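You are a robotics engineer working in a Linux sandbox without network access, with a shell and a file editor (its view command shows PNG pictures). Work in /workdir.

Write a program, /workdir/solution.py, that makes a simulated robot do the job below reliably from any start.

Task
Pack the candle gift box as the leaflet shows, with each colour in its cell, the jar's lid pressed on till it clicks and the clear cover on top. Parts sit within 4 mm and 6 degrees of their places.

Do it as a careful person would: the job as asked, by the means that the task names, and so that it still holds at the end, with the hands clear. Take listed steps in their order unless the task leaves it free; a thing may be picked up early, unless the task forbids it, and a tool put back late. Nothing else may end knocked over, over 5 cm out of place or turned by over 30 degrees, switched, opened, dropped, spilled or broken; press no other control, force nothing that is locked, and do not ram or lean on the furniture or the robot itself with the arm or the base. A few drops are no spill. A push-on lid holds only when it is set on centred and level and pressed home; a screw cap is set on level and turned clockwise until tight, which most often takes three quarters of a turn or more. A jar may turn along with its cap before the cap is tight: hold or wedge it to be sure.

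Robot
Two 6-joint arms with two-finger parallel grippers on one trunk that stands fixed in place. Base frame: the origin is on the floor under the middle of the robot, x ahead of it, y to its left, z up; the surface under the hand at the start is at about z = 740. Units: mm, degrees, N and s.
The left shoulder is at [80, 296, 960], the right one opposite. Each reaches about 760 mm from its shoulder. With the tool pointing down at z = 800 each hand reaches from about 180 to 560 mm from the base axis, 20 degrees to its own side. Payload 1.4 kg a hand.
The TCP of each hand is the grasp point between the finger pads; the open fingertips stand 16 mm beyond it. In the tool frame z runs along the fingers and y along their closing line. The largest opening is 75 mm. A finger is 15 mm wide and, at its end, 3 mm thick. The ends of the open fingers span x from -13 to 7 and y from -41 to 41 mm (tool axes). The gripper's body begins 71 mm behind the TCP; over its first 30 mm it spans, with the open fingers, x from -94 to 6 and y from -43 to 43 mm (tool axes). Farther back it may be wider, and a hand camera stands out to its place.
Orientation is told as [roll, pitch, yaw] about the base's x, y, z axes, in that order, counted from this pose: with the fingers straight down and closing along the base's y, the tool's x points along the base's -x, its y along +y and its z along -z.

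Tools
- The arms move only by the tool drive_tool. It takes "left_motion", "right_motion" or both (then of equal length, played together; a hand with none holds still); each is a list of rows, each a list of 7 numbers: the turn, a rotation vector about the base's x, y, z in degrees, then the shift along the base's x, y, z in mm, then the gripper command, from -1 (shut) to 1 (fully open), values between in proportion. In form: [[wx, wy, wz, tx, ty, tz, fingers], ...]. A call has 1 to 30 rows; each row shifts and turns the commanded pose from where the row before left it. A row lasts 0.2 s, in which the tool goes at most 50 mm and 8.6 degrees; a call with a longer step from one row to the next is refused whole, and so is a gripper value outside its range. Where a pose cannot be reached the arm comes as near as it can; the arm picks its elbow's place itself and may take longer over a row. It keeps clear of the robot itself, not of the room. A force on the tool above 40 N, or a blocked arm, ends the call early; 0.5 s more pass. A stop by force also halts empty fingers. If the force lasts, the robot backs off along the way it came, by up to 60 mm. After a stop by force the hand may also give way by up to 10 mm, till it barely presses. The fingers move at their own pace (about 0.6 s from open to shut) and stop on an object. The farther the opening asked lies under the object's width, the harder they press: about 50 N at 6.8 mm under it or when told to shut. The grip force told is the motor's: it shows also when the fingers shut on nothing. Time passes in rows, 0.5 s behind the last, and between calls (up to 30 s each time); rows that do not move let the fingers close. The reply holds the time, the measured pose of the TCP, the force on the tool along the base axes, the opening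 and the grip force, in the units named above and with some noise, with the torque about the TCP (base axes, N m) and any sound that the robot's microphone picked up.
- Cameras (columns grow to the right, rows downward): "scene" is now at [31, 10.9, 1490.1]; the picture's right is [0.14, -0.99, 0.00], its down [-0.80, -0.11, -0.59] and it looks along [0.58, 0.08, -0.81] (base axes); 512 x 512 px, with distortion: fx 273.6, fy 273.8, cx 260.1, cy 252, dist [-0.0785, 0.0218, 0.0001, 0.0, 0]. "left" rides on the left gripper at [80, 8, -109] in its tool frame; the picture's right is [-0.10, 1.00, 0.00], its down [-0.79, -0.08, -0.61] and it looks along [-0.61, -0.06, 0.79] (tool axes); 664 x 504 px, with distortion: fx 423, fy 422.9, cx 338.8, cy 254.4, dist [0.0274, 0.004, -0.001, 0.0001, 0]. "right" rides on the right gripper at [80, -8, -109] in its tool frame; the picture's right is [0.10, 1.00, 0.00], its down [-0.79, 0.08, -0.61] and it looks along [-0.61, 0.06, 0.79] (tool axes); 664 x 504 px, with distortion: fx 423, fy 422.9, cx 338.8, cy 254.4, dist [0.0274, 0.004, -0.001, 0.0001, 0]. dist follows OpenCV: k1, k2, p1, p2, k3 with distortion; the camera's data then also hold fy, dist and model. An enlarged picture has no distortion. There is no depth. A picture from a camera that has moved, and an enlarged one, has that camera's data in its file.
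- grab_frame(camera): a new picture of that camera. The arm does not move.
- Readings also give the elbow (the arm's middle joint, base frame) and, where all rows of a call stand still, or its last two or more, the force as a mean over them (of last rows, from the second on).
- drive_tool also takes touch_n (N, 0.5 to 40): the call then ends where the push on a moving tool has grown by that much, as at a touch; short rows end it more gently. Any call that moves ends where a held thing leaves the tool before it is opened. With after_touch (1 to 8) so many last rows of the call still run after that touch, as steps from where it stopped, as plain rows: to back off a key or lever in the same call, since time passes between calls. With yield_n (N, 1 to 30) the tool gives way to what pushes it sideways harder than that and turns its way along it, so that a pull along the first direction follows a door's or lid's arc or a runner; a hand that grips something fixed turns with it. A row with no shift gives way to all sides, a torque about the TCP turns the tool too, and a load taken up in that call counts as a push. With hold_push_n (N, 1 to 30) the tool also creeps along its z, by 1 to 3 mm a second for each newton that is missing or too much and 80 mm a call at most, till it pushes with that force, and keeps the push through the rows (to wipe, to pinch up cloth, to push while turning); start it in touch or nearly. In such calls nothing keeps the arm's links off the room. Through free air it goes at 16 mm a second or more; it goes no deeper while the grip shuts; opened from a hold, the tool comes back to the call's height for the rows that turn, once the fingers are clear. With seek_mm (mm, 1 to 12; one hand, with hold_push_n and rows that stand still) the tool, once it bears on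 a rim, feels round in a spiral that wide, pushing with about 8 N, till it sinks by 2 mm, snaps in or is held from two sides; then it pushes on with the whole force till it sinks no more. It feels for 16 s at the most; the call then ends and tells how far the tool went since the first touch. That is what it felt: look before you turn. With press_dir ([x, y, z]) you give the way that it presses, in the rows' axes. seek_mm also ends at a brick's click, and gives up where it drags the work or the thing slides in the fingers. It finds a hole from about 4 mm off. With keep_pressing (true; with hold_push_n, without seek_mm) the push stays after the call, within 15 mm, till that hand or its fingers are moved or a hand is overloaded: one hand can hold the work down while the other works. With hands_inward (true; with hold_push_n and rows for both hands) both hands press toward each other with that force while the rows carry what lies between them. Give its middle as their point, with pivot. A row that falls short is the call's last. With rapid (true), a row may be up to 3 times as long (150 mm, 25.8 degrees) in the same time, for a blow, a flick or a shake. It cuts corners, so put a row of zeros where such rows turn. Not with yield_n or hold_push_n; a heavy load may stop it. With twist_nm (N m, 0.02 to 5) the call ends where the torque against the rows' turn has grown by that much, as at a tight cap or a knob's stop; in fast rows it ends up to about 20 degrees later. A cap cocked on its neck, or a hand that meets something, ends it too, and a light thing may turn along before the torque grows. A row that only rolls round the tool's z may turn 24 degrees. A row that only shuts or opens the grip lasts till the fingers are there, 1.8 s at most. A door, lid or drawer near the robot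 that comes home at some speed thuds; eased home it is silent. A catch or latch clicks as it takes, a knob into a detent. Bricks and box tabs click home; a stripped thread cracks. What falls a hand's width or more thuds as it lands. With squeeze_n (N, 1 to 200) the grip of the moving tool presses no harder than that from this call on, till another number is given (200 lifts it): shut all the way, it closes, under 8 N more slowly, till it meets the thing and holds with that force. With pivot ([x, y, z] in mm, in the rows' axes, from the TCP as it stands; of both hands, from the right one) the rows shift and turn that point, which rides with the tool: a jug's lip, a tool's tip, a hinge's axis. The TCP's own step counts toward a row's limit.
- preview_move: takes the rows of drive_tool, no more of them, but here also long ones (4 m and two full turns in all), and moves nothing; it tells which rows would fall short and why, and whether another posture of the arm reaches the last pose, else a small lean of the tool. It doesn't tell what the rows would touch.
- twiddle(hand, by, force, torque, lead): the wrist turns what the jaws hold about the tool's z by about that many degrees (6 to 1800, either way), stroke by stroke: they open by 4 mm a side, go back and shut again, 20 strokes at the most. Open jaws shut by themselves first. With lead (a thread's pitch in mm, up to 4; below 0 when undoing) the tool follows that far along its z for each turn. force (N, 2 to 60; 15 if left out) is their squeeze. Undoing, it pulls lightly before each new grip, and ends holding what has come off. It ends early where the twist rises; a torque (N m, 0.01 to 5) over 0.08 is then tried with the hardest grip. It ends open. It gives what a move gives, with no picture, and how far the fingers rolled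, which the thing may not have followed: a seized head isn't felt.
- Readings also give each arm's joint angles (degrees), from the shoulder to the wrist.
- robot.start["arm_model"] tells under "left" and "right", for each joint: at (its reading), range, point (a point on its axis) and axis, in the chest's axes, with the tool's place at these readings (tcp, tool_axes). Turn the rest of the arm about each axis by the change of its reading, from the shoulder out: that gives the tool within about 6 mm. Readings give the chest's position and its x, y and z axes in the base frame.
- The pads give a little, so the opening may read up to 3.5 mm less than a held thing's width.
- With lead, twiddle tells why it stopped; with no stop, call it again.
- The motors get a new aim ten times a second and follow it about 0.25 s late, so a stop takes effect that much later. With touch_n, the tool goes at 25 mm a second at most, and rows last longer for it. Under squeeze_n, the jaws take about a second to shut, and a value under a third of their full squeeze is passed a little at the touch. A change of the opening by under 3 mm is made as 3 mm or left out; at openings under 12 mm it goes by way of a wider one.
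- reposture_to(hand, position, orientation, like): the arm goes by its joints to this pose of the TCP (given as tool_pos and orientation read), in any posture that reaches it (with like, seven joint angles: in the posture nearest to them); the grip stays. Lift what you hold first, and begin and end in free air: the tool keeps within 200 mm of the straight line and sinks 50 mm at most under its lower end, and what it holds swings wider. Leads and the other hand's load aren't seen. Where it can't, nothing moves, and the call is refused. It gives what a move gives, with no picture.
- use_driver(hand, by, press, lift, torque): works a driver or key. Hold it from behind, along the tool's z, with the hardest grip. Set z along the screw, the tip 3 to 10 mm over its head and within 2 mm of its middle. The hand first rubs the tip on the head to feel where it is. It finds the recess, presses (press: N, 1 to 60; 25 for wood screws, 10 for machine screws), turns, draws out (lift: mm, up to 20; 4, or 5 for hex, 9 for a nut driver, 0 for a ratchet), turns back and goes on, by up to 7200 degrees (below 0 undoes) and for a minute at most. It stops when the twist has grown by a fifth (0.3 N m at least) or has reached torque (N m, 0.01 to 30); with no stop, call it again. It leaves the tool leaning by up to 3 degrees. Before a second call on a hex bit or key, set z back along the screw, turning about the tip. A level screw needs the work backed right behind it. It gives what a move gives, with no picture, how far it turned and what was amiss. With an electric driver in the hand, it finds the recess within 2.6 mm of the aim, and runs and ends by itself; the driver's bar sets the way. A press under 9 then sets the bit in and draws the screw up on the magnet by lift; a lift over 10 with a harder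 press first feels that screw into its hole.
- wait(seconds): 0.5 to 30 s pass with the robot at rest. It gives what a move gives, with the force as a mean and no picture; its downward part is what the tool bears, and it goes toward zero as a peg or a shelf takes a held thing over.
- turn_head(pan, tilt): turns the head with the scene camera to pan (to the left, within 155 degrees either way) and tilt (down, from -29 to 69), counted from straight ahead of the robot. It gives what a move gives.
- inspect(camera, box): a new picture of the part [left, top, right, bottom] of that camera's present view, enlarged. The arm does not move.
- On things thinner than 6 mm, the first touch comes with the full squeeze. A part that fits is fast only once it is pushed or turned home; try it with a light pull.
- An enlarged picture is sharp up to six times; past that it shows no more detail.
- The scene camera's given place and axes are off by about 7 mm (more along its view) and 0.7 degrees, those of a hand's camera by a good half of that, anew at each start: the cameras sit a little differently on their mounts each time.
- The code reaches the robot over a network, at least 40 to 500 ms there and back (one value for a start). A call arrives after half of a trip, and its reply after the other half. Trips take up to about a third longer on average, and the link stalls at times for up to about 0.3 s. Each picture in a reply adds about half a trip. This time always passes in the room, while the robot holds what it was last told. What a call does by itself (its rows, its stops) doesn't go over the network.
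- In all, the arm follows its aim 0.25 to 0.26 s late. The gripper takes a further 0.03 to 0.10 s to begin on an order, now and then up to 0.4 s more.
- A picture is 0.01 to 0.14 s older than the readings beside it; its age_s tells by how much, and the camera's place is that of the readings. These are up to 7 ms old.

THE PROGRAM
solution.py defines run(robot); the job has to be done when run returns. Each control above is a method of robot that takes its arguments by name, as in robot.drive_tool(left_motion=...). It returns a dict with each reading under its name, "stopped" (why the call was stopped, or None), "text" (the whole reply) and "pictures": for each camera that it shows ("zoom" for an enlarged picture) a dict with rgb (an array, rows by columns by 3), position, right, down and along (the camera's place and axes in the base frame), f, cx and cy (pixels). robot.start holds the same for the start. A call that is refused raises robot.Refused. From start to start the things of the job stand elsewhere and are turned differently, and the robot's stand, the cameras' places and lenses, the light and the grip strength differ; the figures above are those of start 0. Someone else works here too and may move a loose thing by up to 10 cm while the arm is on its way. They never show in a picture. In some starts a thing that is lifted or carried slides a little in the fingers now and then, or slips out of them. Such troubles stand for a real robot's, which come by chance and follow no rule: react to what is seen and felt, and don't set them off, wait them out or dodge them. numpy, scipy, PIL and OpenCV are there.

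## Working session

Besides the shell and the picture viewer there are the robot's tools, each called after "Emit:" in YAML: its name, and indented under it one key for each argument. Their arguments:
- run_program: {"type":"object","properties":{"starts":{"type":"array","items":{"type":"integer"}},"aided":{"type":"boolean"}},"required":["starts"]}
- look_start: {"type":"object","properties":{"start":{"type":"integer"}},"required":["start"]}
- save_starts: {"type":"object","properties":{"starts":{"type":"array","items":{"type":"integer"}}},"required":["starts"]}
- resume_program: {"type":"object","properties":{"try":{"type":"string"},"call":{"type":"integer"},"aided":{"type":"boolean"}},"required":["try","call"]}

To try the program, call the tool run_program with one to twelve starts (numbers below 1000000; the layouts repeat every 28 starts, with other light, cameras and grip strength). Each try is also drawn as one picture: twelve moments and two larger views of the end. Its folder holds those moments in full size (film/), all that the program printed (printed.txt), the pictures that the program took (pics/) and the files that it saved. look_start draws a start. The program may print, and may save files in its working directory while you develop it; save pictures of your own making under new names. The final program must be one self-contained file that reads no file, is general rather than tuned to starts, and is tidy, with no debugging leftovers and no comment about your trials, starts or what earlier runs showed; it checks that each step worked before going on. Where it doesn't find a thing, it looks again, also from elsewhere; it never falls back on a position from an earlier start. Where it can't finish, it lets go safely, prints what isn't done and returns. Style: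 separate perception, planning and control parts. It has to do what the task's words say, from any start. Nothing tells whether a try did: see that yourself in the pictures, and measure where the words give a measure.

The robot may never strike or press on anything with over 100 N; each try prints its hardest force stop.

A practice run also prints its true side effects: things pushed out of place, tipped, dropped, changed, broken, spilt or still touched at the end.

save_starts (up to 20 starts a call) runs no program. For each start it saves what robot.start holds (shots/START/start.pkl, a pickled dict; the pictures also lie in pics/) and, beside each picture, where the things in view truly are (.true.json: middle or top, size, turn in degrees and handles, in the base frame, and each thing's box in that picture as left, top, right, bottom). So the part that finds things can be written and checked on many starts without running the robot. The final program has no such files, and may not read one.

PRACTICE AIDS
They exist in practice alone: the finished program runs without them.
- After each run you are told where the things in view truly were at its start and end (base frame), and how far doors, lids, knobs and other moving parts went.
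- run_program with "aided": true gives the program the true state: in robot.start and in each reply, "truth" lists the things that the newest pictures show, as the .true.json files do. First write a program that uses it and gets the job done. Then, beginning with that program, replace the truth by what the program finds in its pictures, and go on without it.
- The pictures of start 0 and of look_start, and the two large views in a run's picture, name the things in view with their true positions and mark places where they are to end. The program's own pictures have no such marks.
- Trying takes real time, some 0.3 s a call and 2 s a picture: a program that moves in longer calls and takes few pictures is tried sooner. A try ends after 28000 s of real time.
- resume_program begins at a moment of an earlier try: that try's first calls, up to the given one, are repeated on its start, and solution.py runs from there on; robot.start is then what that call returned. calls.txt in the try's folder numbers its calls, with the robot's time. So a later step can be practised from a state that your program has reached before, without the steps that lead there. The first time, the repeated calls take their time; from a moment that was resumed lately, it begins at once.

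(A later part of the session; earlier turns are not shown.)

```bash
cd /workdir; wc -l src/*.py; cat build.py
```

```text
    81 src/close.py
   173 src/ctl.py
    42 src/devlog.py
   140 src/job.py
   155 src/kin.py
   235 src/models.py
    28 src/p2.py
    24 src/p3.py
    27 src/p4.py
    79 src/p5.py
   106 src/p6.py
   114 src/p7.py
    16 src/p8.py
   291 src/plan.py
    37 src/probelib.py
   410 src/scene.py
   127 src/track.py
   268 src/vis.py
   191 src/work.py
  2544 total
"""python3 build.py [final] -> solution.py"""
import sys,re
final='final' in sys.argv
mods='kin vis models track scene close plan ctl work'.split()+([] if final else ['devlog'])+['job']
mods+=[a for a in sys.argv[1:] if a!='final']
out=[]
for m in mods:
    t=open(f'src/{m}.py').read()
    t=re.sub(r'^from \w+ import \*\n','',t,flags=re.M)
    if final: t=re.sub(r'^(\s*?log\(.*|.*# DEV)\n','',t,flags=re.M)
    out.append(t.strip('\n')+'\n')
src='\n\n'.join(out); compile(src,'solution.py','exec')
open('solution.py','w').write(src)
```

```bash
cd /workdir; cat src/kin.py src/ctl.py
```

```text
import math
from collections import namedtuple

import numpy as np
import cv2
from scipy.spatial.transform import Rotation

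# ---------------------------------------------------------------- geometry helpers

HANDS = ("left", "right")
SIDE = {"left": 1.0, "right": -1.0}
TOOL_DOWN = np.diag([-1.0, 1.0, -1.0])
UP = np.array([0.0, 0.0, 1.0])


def axis_rot(axis, degrees):
    """Rotation matrices about x (0), y (1) or z (2); takes a number or an array."""
    a = np.radians(np.asarray(degrees, float))
    i, j = (axis + 1) % 3, (axis + 2) % 3
    m = np.zeros(a.shape + (3, 3))
    m[..., axis, axis] = 1.0
    m[..., i, i] = m[..., j, j] = np.cos(a)
    m[..., j, i] = np.sin(a)
    m[..., i, j] = -np.sin(a)
    return m


def exp_rot(degrees):
    return cv2.Rodrigues(np.radians(np.asarray(degrees, float)))[0]


def log_rot(m):
    return Rotation.from_matrix(m).as_rotvec(degrees=True)


def pose(rot=None, pos=(0.0, 0.0, 0.0)):
    t = np.eye(4)
    if rot is not None:
        t[:3, :3] = rot
    t[:3, 3] = pos
    return t


def inv(t):
    return pose(t[:3, :3].T, -t[:3, :3].T @ t[:3, 3])


def apply(t, points):
    return np.asarray(points, float) @ t[:3, :3].T + t[:3, 3]


def shifted(t, by):
    return pose(t[:3, :3], t[:3, 3] + by)


def nudged(t, six):
    """The pose turned about its own origin and shifted, both in the outer axes."""
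    return pose(exp_rot(six[:3]) @ t[:3, :3], t[:3, 3] + six[3:6])


def gap(target, now):
    """Turn (degrees) and shift (mm) that lead from one pose to another."""
    return np.r_[log_rot(target[:3, :3] @ now[:3, :3].T), target[:3, 3] - now[:3, 3]]


def unit(v):
    v = np.asarray(v, float)
    return v / max(np.linalg.norm(v), 1e-9)


def norm(v):
    return float(np.linalg.norm(v))


def wrap(degrees, period=360.0):
    return (degrees + period / 2) % period - period / 2


def yaw_of(t):
    return math.degrees(math.atan2(t[1, 0], t[0, 0]))


def tilt_of(t):
    return math.degrees(math.acos(np.clip(t[2, 2], -1, 1)))


def tool_rot(yaw, lean=0.0, side=0.0):
    """Fingers down, turned by yaw, leaning away from the camera and to the side."""
    return axis_rot(2, yaw) @ axis_rot(0, side) @ axis_rot(1, -np.asarray(lean, float)) @ TOOL_DOWN


# ---------------------------------------------------------------- arm kinematics

SHOULDER_OFFSET, UPPER_ARM, FOREARM, FOREARM_BEND, WRIST_LINK = 20.0, 264.0, 252.25, 13.76, 74.0
TCP_FROM_WRIST = np.array([44.0, 0.0, 166.3])
JOINT_LOW = np.array([-148.0, -88.0, 18.0, -88.0, 2.0, -118.0])
JOINT_HIGH = np.array([173.0, 118.0, 175.0, 88.0, 178.0, 118.0])


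def arm_root(hand):
    return np.array([60.0, 300.0 * SIDE[hand], 960.0])


def arm_chain(hand, q):
    """Tool poses and the shoulder, elbow and two wrist points for rows of joint angles."""
    q = np.asarray(q, float)
    s = SIDE[hand]
    swing = axis_rot(2, -s * q[..., 0])
    shoulder = arm_root(hand) + SHOULDER_OFFSET * swing[..., :, 0]
    elbow = shoulder + UPPER_ARM * (swing @ axis_rot(1, q[..., 1]))[..., :, 2]
    wrist = elbow + FOREARM * (swing @ axis_rot(1, q[..., 1] + q[..., 2] - FOREARM_BEND))[..., :, 2]
    link = swing @ axis_rot(1, q[..., 1] + q[..., 2] + q[..., 3])
    centre = wrist + WRIST_LINK * link[..., :, 2]
    rot = link @ axis_rot(0, -s * (q[..., 4] - 90.0)) @ axis_rot(2, -s * q[..., 5])
    t = np.zeros(q.shape[:-1] + (4, 4))
    t[..., :3, :3] = rot
    t[..., :3, 3] = centre + rot @ TCP_FROM_WRIST
    t[..., 3, 3] = 1.0
    return t, np.stack([shoulder, elbow, wrist, centre], -2)


def forward(hand, q):
    return arm_chain(hand, q)[0]


def inverse(hand, t):
    """Joint angles for tool poses, and the room left to the arm's full stretch (below 0: too far)."""
    s = SIDE[hand]
    rot = t[..., :3, :3]
    centre = t[..., :3, 3] - rot @ TCP_FROM_WRIST - arm_root(hand)
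    azimuth = np.degrees(np.arctan2(centre[..., 1], centre[..., 0]))
    local = axis_rot(2, -azimuth) @ rot
    swing = -np.degrees(np.arcsin(np.clip(local[..., 1, 2], -1, 1)))
    pitch = np.degrees(np.arctan2(local[..., 0, 2], local[..., 2, 2])) % 360.0
    rest = axis_rot(0, -swing) @ axis_rot(1, -pitch) @ local
    roll = np.degrees(np.arctan2(rest[..., 1, 0], rest[..., 0, 0]))
    out = np.hypot(centre[..., 0], centre[..., 1]) - SHOULDER_OFFSET - WRIST_LINK * np.sin(np.radians(pitch))
    up = centre[..., 2] - WRIST_LINK * np.cos(np.radians(pitch))
    span = np.hypot(out, up)
    bend = np.arccos(np.clip((span ** 2 - UPPER_ARM ** 2 - FOREARM ** 2) / (2 * UPPER_ARM * FOREARM), -1, 1))
    lift = np.degrees(np.arctan2(out, up) - np.arctan2(FOREARM * np.sin(bend), UPPER_ARM + FOREARM * np.cos(bend)))
    elbow = np.degrees(bend) + FOREARM_BEND
    q = np.stack([-s * azimuth, lift, elbow, pitch - lift - elbow, 90.0 - s * swing, -s * roll], -1)
    return q, UPPER_ARM + FOREARM - span


def joint_room(q):
    """Degrees left to the nearest joint limit."""
    return np.minimum(q - JOINT_LOW, JOINT_HIGH - q).min(-1)


def pose_slopes(locate, q):
    """How the pose locate(q) turns and shifts for a degree of each joint (6 by 6)."""
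    poses = locate(q + 0.05 * np.vstack([np.zeros(6), np.eye(6)]))
    return np.stack([gap(t, poses[0]) for t in poses[1:]], 1) / 0.05
from plan import *
from close import *

# ---------------------------------------------------------------- control


class Trouble(Exception):
    """A step did not go as planned; the scene has to be looked at anew."""


class Arm:
    """Drives one arm along paths of joint readings, making up for its joints' friction."""

    FRICTION = np.array([0.3, 1.1, 0.7, 0.7, 0.65, 0.6])
    SCATTER = np.array([0.1, 0.25, 0.35, 0.2, 0.15, 0.15])
    STIFFNESS = np.array([80.0, 80.0, 80.0, 20.0, 10.0, 10.0])
    FINE = [0, 3, 4, 5]

    def __init__(self, robot, hand):
        self.robot, self.hand = robot, hand
        self.tracker = HandTracker(hand)
        self.q = None
        self.fingers = 1.0
        self.load = None
        self.sounds = ""
        self.read(robot.start)
        self.aim = self.q.copy()
        # Per joint: the aim's steady lead (sag) and its friction band, with their covariance.
        self.lead = np.stack([np.zeros(6), self.FRICTION], 1)
        self.lead_cov = np.array([np.diag([f * f, 0.1 * f * f]) for f in self.FRICTION])

    def read(self, reply):
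        h = self.hand
        told = pose(Rotation.from_euler("xyz", reply[h + "_orientation"], degrees=True).as_matrix() @ TOOL_DOWN,
                    reply[h + "_tool_pos"])
        q = np.delete(np.array(reply[h + "_joint angles"], float), 2)
        weight = np.array([20.0] * 3 + [10.0] * 3)
        slopes = pose_slopes(lambda at: forward(h, at), q) * weight[:, None]
        q += np.linalg.solve(slopes.T @ slopes + 100 * np.eye(6), slopes.T @ (gap(told, forward(h, q)) * weight))
        if self.q is not None:
            self.tracker.moved(np.abs(q - self.q).sum())
        self.q, self.reply = q, reply
        self.opening = float(reply[h + "_grip_width"])
        self.force = np.array(reply[h + "_contact_force"], float)  # DEV
        self.sounds += "".join(line for line in reply["text"].lower().splitlines() if "sound" in line or "hear" in line)

    @property
    def tool(self):
        return self.tracker.tool(self.q)

    def play(self, aims, **options):
        """Sends joint aims as rows of the tool's motion."""
        aims = np.clip(np.atleast_2d(aims), JOINT_LOW + 0.3, JOINT_HIGH - 0.3)
        poses = forward(self.hand, np.vstack([self.aim, aims]))
        rows = []
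        for a, b in zip(poses, poses[1:]):
            step = gap(b, a)
            parts = max(1, math.ceil(max(norm(step[:3]) / 8.4, norm(step[3:]) / 49)))
            rows += [[float(v) for v in step / parts] + [self.fingers]] * parts
        for first in range(0, len(rows), 30):
            self.read(self.robot.drive_tool(**{self.hand + "_motion": rows[first:first + 30]}, **options))
            stopped = self.reply["stopped"]
            if stopped or "out of reach" in self.reply["text"]:
                log("STOP", self.reply["text"])
                self.reset_aim()
                if stopped or first + 30 < len(rows):
                    raise Trouble("the %s hand was stopped: %s" % (self.hand, stopped or "out of reach"))
                return
        self.aim = aims[-1]

    def reset_aim(self):
        """Sets the robot's aim to where the arm is, so that it is known again."""
        self.aim = np.clip(self.q + self.lead[:, 0], JOINT_LOW + 1, JOINT_HIGH - 1)
        tool = forward(self.hand, self.aim)
        angles = Rotation.from_matrix(tool[:3, :3] @ TOOL_DOWN).as_euler("xyz", degrees=True)
        try:
            self.read(self.robot.reposture_to(hand=self.hand, position=tool[:3, 3].tolist(), orientation=angles.tolist(),
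                                              like=np.insert(self.aim, 2, 0).tolist()))
        except self.robot.Refused:
            log("REFUSED reposture")
            self.lead_cov[:, 0, 0] += self.FRICTION ** 2

    def learn_friction(self, goal, sense):
        self.lead_cov += np.einsum("j,ab->jab", self.FRICTION ** 2, np.diag([0.004, 0.002]))
        for j in np.flatnonzero(sense):
            row = np.array([1.0, sense[j]])
            miss = np.clip(goal[j] - self.q[j], -2.0, 2.0)
            gain = self.lead_cov[j] @ row / (row @ self.lead_cov[j] @ row + self.SCATTER[j] ** 2)
            self.lead[j] += gain * miss
            self.lead_cov[j] -= np.outer(gain, row @ self.lead_cov[j])
        self.lead[:, 1] = np.clip(self.lead[:, 1], 0.4 * self.FRICTION, 2.5 * self.FRICTION)

    def follow(self, path, pace=30.0, free=True):
        """Goes through the path at pace mm a row and leaves the joints at rest; free: nothing is touched."""
        path = np.vstack([self.q, path])
        poses = forward(self.hand, path)
        steps = np.array([gap(b, a) for a, b in zip(poses, poses[1:])])
        length = np.r_[0, np.cumsum(np.max([np.linalg.norm(steps[:, 3:], axis=1), 4.5 * np.linalg.norm(steps[:, :3], axis=1),
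                                            3.5 * np.abs(np.diff(path, axis=0)).max(1)], 0))]
        count = math.ceil(length[-1] / pace + 1e-6)
        speeds = np.r_[0.4, 0.8, np.ones(count - 2), 0.6, 0.25] if count > 2 else np.ones(count)
        marks = np.cumsum(speeds) / speeds.sum() * length[-1]
        points = np.stack([np.interp(marks, length, path[:, j]) for j in range(6)], 1)
        change = np.diff(np.vstack([self.q, points]), axis=0)
        sense = np.sign(change) * (np.abs(change) > 0.02) * (np.abs(change).sum(0) > 0.04)
        aims = points + self.lead[:, 0] + self.lead[:, 1] * sense
        self.play(np.vstack([aims, aims[-1], aims[-1], points[-1] + self.lead[:, 0]]))
        if free:
            self.learn_friction(points[-1], sense[-1])

    def line(self, target, spacing=8.0):
        """The readings along a straight way to a true pose."""
        now = self.tool
        step = gap(target, now)
        count = max(1, math.ceil(max(norm(step[3:]), 4 * norm(step[:3])) / spacing))
        path, room = self.tracker.solve([nudged(now, step * (i + 1) / count) for i in range(count)])
        if room[-1] < -4:
            raise Trouble("the %s hand cannot reach its aim" % self.hand)
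        return np.clip(path, JOINT_LOW + 1, JOINT_HIGH - 1)

    def go(self, target, pace=12.0, free=True):
        self.follow(self.line(target), pace, free)

    def miss(self, target, at):
        return gap(target @ pose(None, at), self.tool @ pose(None, at))

    def settle(self, target, tolerance, at=(0.0, 0.0, 0.0), tries=6, free=True):
        """Brings the tool's point `at` within the tolerance (turn, shift; base axes) of its target.

        The shoulder and elbow slip in jumps, so the finer joints do the work wherever they can.
        """
        tolerance = np.asarray(tolerance, float)
        for _ in range(tries):
            miss = self.miss(target, at) / tolerance
            if np.abs(miss).max() <= 1:
                return True
            slopes = pose_slopes(lambda q: self.tracker.tool(q) @ pose(None, at), self.q) / tolerance[:, None]
            for joints in (self.FINE, self.FINE + [1], list(range(6))):
                step = np.zeros(6)
                part = slopes[:, joints]
                step[joints] = np.linalg.solve(part.T @ part + 0.02 * np.eye(len(joints)), part.T @ miss)
                if np.abs(miss - slopes @ step).max() < 0.75:
                    break
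            step[np.abs(slopes * step).max(0) < 0.25] = 0
            self.follow(self.q + step / max(1.0, np.abs(step).max() / 6), 8.0, free)
        return bool(np.abs(self.miss(target, at) / tolerance).max() <= 1)

    def grip(self, opening, squeeze=None, rows=2):
        """Sets the fingers' opening (0 shuts them) with the arm at rest."""
        self.fingers = float(np.clip(2 * opening / FULL_OPENING - 1, -1, 1))
        options = {} if squeeze is None else {"squeeze_n": squeeze}
        self.play([self.aim] * rows, **options)

    def press(self, forces):
        """Pushes straight down with each force in turn, by aiming beyond the soft joints; ends at a click."""
        rest = self.q + self.lead[:, 0]
        lever = np.degrees(pose_slopes(lambda q: forward(self.hand, q), self.q)[5]) / 1000
        self.sounds = ""
        for force in forces:
            aim = rest - np.degrees(lever * force / self.STIFFNESS)
            self.play([(self.aim + aim) / 2, aim, aim, aim])
            log("   press", force, self.tool[:3, 3], self.force, self.sounds)
            if "click" in self.sounds:
                break
        self.play([(self.aim + rest) / 2, self.q + self.lead[:, 0], self.q + self.lead[:, 0]])
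        return "click" in self.sounds

    def look(self):
        """A picture of the hand's camera with the fingers blocked out."""
        view = take_picture(self.robot, self.hand)
        view.camera = self.tracker.camera(self.q)
        self.tracker.block_hand(view, self.opening)
        return view
```

```bash
cd /workdir; cat src/work.py src/job.py
```

```text
from ctl import *

# ---------------------------------------------------------------- control: picking and placing

# The height at which a part is lined up over its place, and how closely (degrees and mm, about and along x, y, z).
LINE_UP = {"short": (39, (0.5, 0.5, 0.3, 0.45, 0.45, 1.5)), "long": (39, (0.5, 0.5, 0.3, 0.45, 0.45, 1.5)),
           "jar": (8, (1.5, 1.5, 9, 0.7, 0.7, 3)), "lid": (11, (1.0, 1.0, 9, 0.5, 0.5, 2)),
           "tulip": (8, (1.8, 1.8, 3, 0.8, 0.8, 3)), "cover": (42, (1.2, 1.2, 0.5, 0.7, 0.7, 3))}
ROUGHLY = (2.5, 2.5, 2.5, 1.8, 1.8, 4)


class Worker(Arm):
    """An arm that fetches parts and sets them down, checking each stage."""

    def __init__(self, robot, hand, scene):
        super().__init__(robot, hand)
        self.scene = scene

    def travel(self, q, obstacles=None):
        skin = apply(self.load.held, skin_of(self.load.part)) if self.load else ()
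        path, lack = route(self.tracker, self.q, q, hand_hull(self.opening, skin), obstacles or obstacles_in(self.scene))
        log("   travel", self.hand, "lack %.1f" % lack, len(path))
        if lack > 24 and obstacles is None:
            raise Trouble("the %s hand has no free way" % self.hand)
        self.follow(path)

    def travel_to(self, tool):
        q, room = self.tracker.solve(tool)
        if room < -6:
            raise Trouble("the %s hand cannot reach its aim" % self.hand)
        self.travel(np.clip(q, JOINT_LOW + 1, JOINT_HIGH - 1))

    def park(self):
        if np.abs(self.q - PARK).max() > 6:
            unknown = [Block(np.eye(4), (0, -900, 700), (1200, 900, 850))]
            self.travel(PARK, obstacles_in(self.scene) if self.scene.leaflet is not None else unknown)

    def rise(self, height):
        """Straight up, as far as the arm reaches."""
        tool = self.tool
        self.follow([raised(self.tracker, self.q, z) for z in np.linspace(0, height, 7)[1:]], 14.0, False)
        log("   rise", gap(self.tool, tool))

    def calibrate(self):
        """Learns where the hand and its camera truly are, from several looks at the box."""
        side, mounted, learnt = SIDE[self.hand], False, 0
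        self.grip(FULL_OPENING, 200)
        for yaw, lean, offset in ((-40, 20, (-110, 80, 150)), (-75, 30, (-60, 110, 130)), (0, 25, (-110, 50, 130)),
                                  (-30, 30, (-140, 110, 160)), (-50, 10, (-80, 80, 170)), (-15, 15, (-120, 30, 160))):
            tool = pose(tool_rot(yaw * side, lean), self.scene.box[:3, 3] + np.multiply(offset, (1, side, 1)))
            while self.tracker.solve(tool)[1] < 8 and norm((arm_root(self.hand) - tool[:3, 3])[:2]) > 350:
                tool = shifted(tool, 15 * unit((arm_root(self.hand) - tool[:3, 3]) * (1, 1, 0)))
            self.travel_to(tool)
            view = take_picture(self.robot, self.hand)
            mounted = mounted or self.tracker.learn_mount(view, self.opening)
            self.tracker.block_hand(view, self.opening)
            learnt += self.tracker.learn_pose(view, self.q, landmarks(self.scene))
            log("   mounted", mounted, self.tracker.x[:15])
            if mounted and learnt >= 3:
                return
        raise Trouble("the %s hand cannot make out where it is" % self.hand)

    def sight(self, part, doubt=1.0):
        view = self.look()
        if self.scene.in_box(part.middle, 170 if part.kind in CARDS else 10):
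            self.tracker.learn_pose(view, self.q, landmarks(self.scene))
        return sight_part(self.scene, part, view, doubt)

    def approach(self, leg):
        """Hovers over the part and measures it; tells whether it lies much as the plan took it."""
        part, grip = leg.part, GRIPS[leg.part.kind]
        others = obstacles_in(self.scene, part)
        self.grip(max(np.linspace(grip.approach, grip.release, 5),
                      key=lambda wide: min(clearance(leg.pick, finger_hull(wide), others)[0], (wide - grip.width) / 2)), 200)
        self.travel_to(shifted(leg.pick, UP * grip.hover))
        before = part.pose
        if not self.sight(part):
            raise Trouble("the %s is not where it was" % part.name)
        return norm((part.pose - before)[:3, 3]) < 9 and norm((part.pose - before)[:3, 2]) < 0.06

    def pick(self, part, grasp):
        grip = GRIPS[part.kind]
        closely = (0.8, 0.8, 0.6, 1, 0.8, 1.5) if part.kind in CARDS else (2, 2, 2.5, 1.2, 1.2, 1.3)
        above = shifted(part.pose @ grasp, UP * (grip.depth + 8 if tilt_of(part.pose) < 10 else grip.hover - 6))
        self.go(above)
        self.settle(above, ROUGHLY)
        self.go(part.pose @ grasp, 8.0)
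        self.sight(part, 0.5)
        self.settle(part.pose @ grasp, closely)
        log("   at grip", gap(part.pose @ grasp, self.tool))
        self.grip(0, grip.squeeze, 7)
        log("   gripped", self.opening, gap(part.pose @ grasp, self.tool))
        self.load = Load(part, inv(self.tool) @ part.pose)
        self.scene.lift(part)
        if not self.holds():
            self.let_go(part.pose)
            raise Trouble("the %s was not caught" % part.name)
        self.rise(grip.hover + 4)
        self.check_hold()

    def holds(self):
        width = GRIPS[self.load.part.kind].width
        return abs(self.opening - width) < min(7.0, 0.6 * width)

    def check_hold(self):
        if self.load and not self.holds():
            name, self.load, self.scene.lifted = self.load.part.name, None, None
            raise Trouble("the %s slipped out" % name)

    def let_go(self, place):
        part = self.load.part
        self.grip(GRIPS[part.kind].release, 200, 3)
        self.load = None
        self.scene.set_down(part, place)
        self.rise(GRIPS[part.kind].depth + (22 if tilt_of(place) < 10 else 36))

    def measure_load(self, in_box):
        """Measures how the part sits in the fingers and, over the box, where the hand is."""
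        self.check_hold()
        part, close, far = self.load.part, self.look(), None
        if in_box:
            bare = close.blocked
            self.load.block(close, self.tracker.mount())
            if not self.tracker.learn_pose(close, self.q, landmarks(self.scene, part)):
                raise Trouble("the box is not where it was")
            close.blocked = bare
            if part.kind not in ("tulip", "jar"):
                far = self.scene.look(apply(self.tool @ self.load.held, UP * 10), 56 if part.kind == "cover" else 44)
                self.tracker.block_arm(far, self.q, self.opening)
        if not self.load.measure(self.scene, self.tracker, self.q, close, far):
            raise Trouble("the %s cannot be made out in the hand" % part.name)

    def tool_for(self, place, height):
        return shifted(place, UP * height) @ inv(self.load.seat)

    def line_up(self, place, height, tolerance):
        """Brings the part to that height over its place; tells how far it had been off, in tolerances."""
        at = self.load.seat[:3, 3]
        off = np.abs(self.miss(self.tool_for(place, height), at) / tolerance).max()
        done = self.settle(self.tool_for(place, height), tolerance, at, 8)
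        log("   line up", height, "off %.1f" % off, done, self.miss(self.tool_for(place, height), at))
        return off

    def lower(self, place, *heights):
        for height in heights:
            self.go(self.tool_for(place, height), 5.0, False)
            log("   lower", height, self.miss(self.tool_for(place, height), self.load.seat[:3, 3]), self.force)

    def bring_over(self, place, height, tolerance):
        self.go(self.tool_for(place, height), 8.0)
        self.line_up(place, height, ROUGHLY)
        for _ in range(3):
            self.measure_load(True)
            if self.line_up(place, height, tolerance) < 5:
                break

    def place(self, place):
        part = self.load.part
        in_box = self.scene.in_box(place[:3, 3])
        hover, (height, tolerance) = GRIPS[part.kind].hover, LINE_UP[part.kind]
        self.travel_to(self.tool_for(place, hover))
        self.measure_load(in_box)
        self.line_up(place, hover, ROUGHLY)
        if not in_box:
            self.go(self.tool_for(place, 9), 8.0)
            self.line_up(place, 9, (1.5, 1.5, 4, 3, 3, 3))
            self.lower(place, -3)
        elif part.kind in CARDS:
            self.slot_in(place, height, tolerance)
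        else:
            self.bring_over(place, height, tolerance)
            self.lower(place, *{"lid": (2,), "cover": (28, 12, -1)}.get(part.kind, (-1,)))
            if part.kind == "lid":
                self.scene.clicked = self.press((8, 15, 22, 28, 33))
        self.let_go(place)

    def slot_in(self, place, height, tolerance):
        """Lowers a divider into the box; where an end catches on the wall, tries again a little aside."""
        aim = place
        for _ in range(4):
            self.bring_over(aim, height, tolerance)
            self.lower(aim, 32, 24)
            self.measure_load(True)
            ends = apply(inv(place) @ self.tool @ self.load.seat, np.outer((1, -1), self.load.part.size * (1, 0, 0)))
            log("   ends", ends.ravel())
            if ends[:, 2].max() < 29:
                self.lower(place, 12, -1.5)
                return
            aim = aim @ pose(None, (np.clip(0.15 * (ends[1, 2] - ends[0, 2]), -0.8, 0.8), 0, 0))
            self.rise(height + 3 - ends[:, 2].min())
        raise Trouble("the %s does not go in" % self.load.part.name)
from work import *

# ---------------------------------------------------------------- planning: the leaflet's steps

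Place = namedtuple("Place", "kind colour pose")
LID_SEAT = 42.0


def leaflet_steps(scene):
    """The places of all parts, step by step; in each step the far ones come first."""
    box = scene.box
    jar = next((p.pose for p in scene.parts if p.kind == "jar"), box)
    across = axis_rot(2, 90)
    return ([[Place(kind, None, box @ at) for at in card_places(kind)] for kind in CARDS]
            + [[Place("jar", None, box @ pose(None, UP * BOX_FLOOR))],
               [Place("lid", None, pose(box[:3, :3], [*jar[:2, 3], BOARD_Z + BOX_FLOOR + LID_SEAT]))],
               [Place("tulip", scene.scheme[cell], box @ pose(across, [*(PITCH * cell), BOX_FLOOR])) for cell in CELLS],
               [Place("cover", None, box @ pose(across, UP * FLANGE_TOP))]])


def distance_to(part, place):
    """How far a part is from a place of its kind, along the table."""
    same = (part.kind, part.colour) == (place.kind, place.colour)
    return norm(part.middle[:2] - place.pose[:2, 3]) if same else math.inf


def seated(part, place):
    if distance_to(part, place) > 2.8:
        return False
    turned = 0 if part.kind in ROUND else abs(wrap(yaw_of(part.pose) - yaw_of(place.pose), 180))
    return abs(part.pose[2, 3] - place.pose[2, 3]) < 2.6 and tilt_of(part.pose) < 4 and turned < 3


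def open_places(scene):
    """The places of the first unfinished step that are not yet filled, and those of that step that are."""
    for step in leaflet_steps(scene)[-1 if scene.covered else 0:]:
        unfilled = [place for place in step if not any(seated(part, place) for part in scene.parts)]
        if unfilled:
            return unfilled, step
    return [], []


def next_leg(scene, trackers):
    """The best leg towards an open place, with that place; parts that sit badly in their places come first."""
    unfilled, step = open_places(scene)
    loose = [part for part in scene.parts if not any(seated(part, place) for place in step)]
    for place in sorted(unfilled, key=lambda place: all(distance_to(part, place) > 20 for part in loose)):
        there = [part for part in loose if distance_to(part, place) <= 20]
        in_the_way = [part for part in loose if part.kind == place.kind and norm(part.middle[:2] - place.pose[:2, 3]) < 44]
        if in_the_way and not there and place.kind in ROUND:
            there = [part for part in in_the_way if distance_to(part, place) < math.inf]
            if not there:
                continue
        parts = there or [part for part in loose if distance_to(part, place) < math.inf]
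        for group in ([p for p in parts if tilt_of(p.pose) < 45], [p for p in parts if tilt_of(p.pose) >= 45]):
            legs = [leg for leg in (Planner(scene, trackers, part).towards(place.pose) for part in group) if leg]
            if legs:
                return min(legs, key=lambda leg: leg.cost), place
    return None, None


# ---------------------------------------------------------------- the job


class Job:
    def __init__(self, robot):
        self.robot, self.scene = robot, Scene(robot)
        self.arms = {hand: Worker(robot, hand, self.scene) for hand in HANDS}
        self.trackers = {hand: arm.tracker for hand, arm in self.arms.items()}
        DEV.arms, DEV.scene = self.arms, self.scene  # DEV

    def look_round(self, wider=False):
        for arm in self.arms.values():
            arm.park()
        DEV.tag = "survey"  # DEV
        self.scene.survey(wider)
        DEV.report()  # DEV

    def prepare(self):
        for arm in self.arms.values():
            arm.reset_aim()
            arm.park()
        self.robot.turn_head(pan=0, tilt=55)
        self.scene.anchor()
        self.scene.find_leaflet()
        self.scene.read_leaflet()
        self.look_round()
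        for arm in self.arms.values():
            DEV.tag = "cal"  # DEV
            arm.calibrate()
            arm.park()

    def carry(self, leg, place):
        arm, part = self.arms[leg.hand], leg.part
        for _ in range(3):
            log("LEG %.0f" % arm.reply["clock"], part.name, leg.hand, "cost %.0f" % leg.cost, part.middle, "->", leg.drop[:3, 3], leg.pick[:3, 2])
            DEV.tag = part.kind + "_pick"  # DEV
            grasp = inv(part.pose) @ leg.pick
            if arm.approach(leg):
                break
            leg = Planner(self.scene, {leg.hand: arm.tracker}, part).towards(place.pose)
            if leg is None:
                raise Trouble("there is no grasp on the %s" % part.name)
        else:
            raise Trouble("the %s cannot be measured" % part.name)
        arm.pick(part, grasp)
        DEV.tag = part.kind + "_place"  # DEV
        arm.place(leg.drop)

    def work(self):
        self.prepare()
        troubles = 0
        for _ in range(40):
            if not open_places(self.scene)[0]:
                return
            leg, place = next_leg(self.scene, self.trackers)
            if leg is None:
                self.look_round(True)
                leg, place = next_leg(self.scene, self.trackers)
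            if leg is None:
                raise Trouble("no leg")
            try:
                self.carry(leg, place)
            except Trouble as trouble:
                log("TROUBLE", trouble)
                troubles += 1
                if troubles > 3 or any(arm.load for arm in self.arms.values()):
                    raise
            self.look_round()


def run(robot):
    job = Job(robot)
    try:
        job.work()
        print("The gift box is packed.")
    except (Trouble, NotFound) as reason:
        print("Not done:", reason)
    finally:  # DEV
        DEV.finish()  # DEV
```

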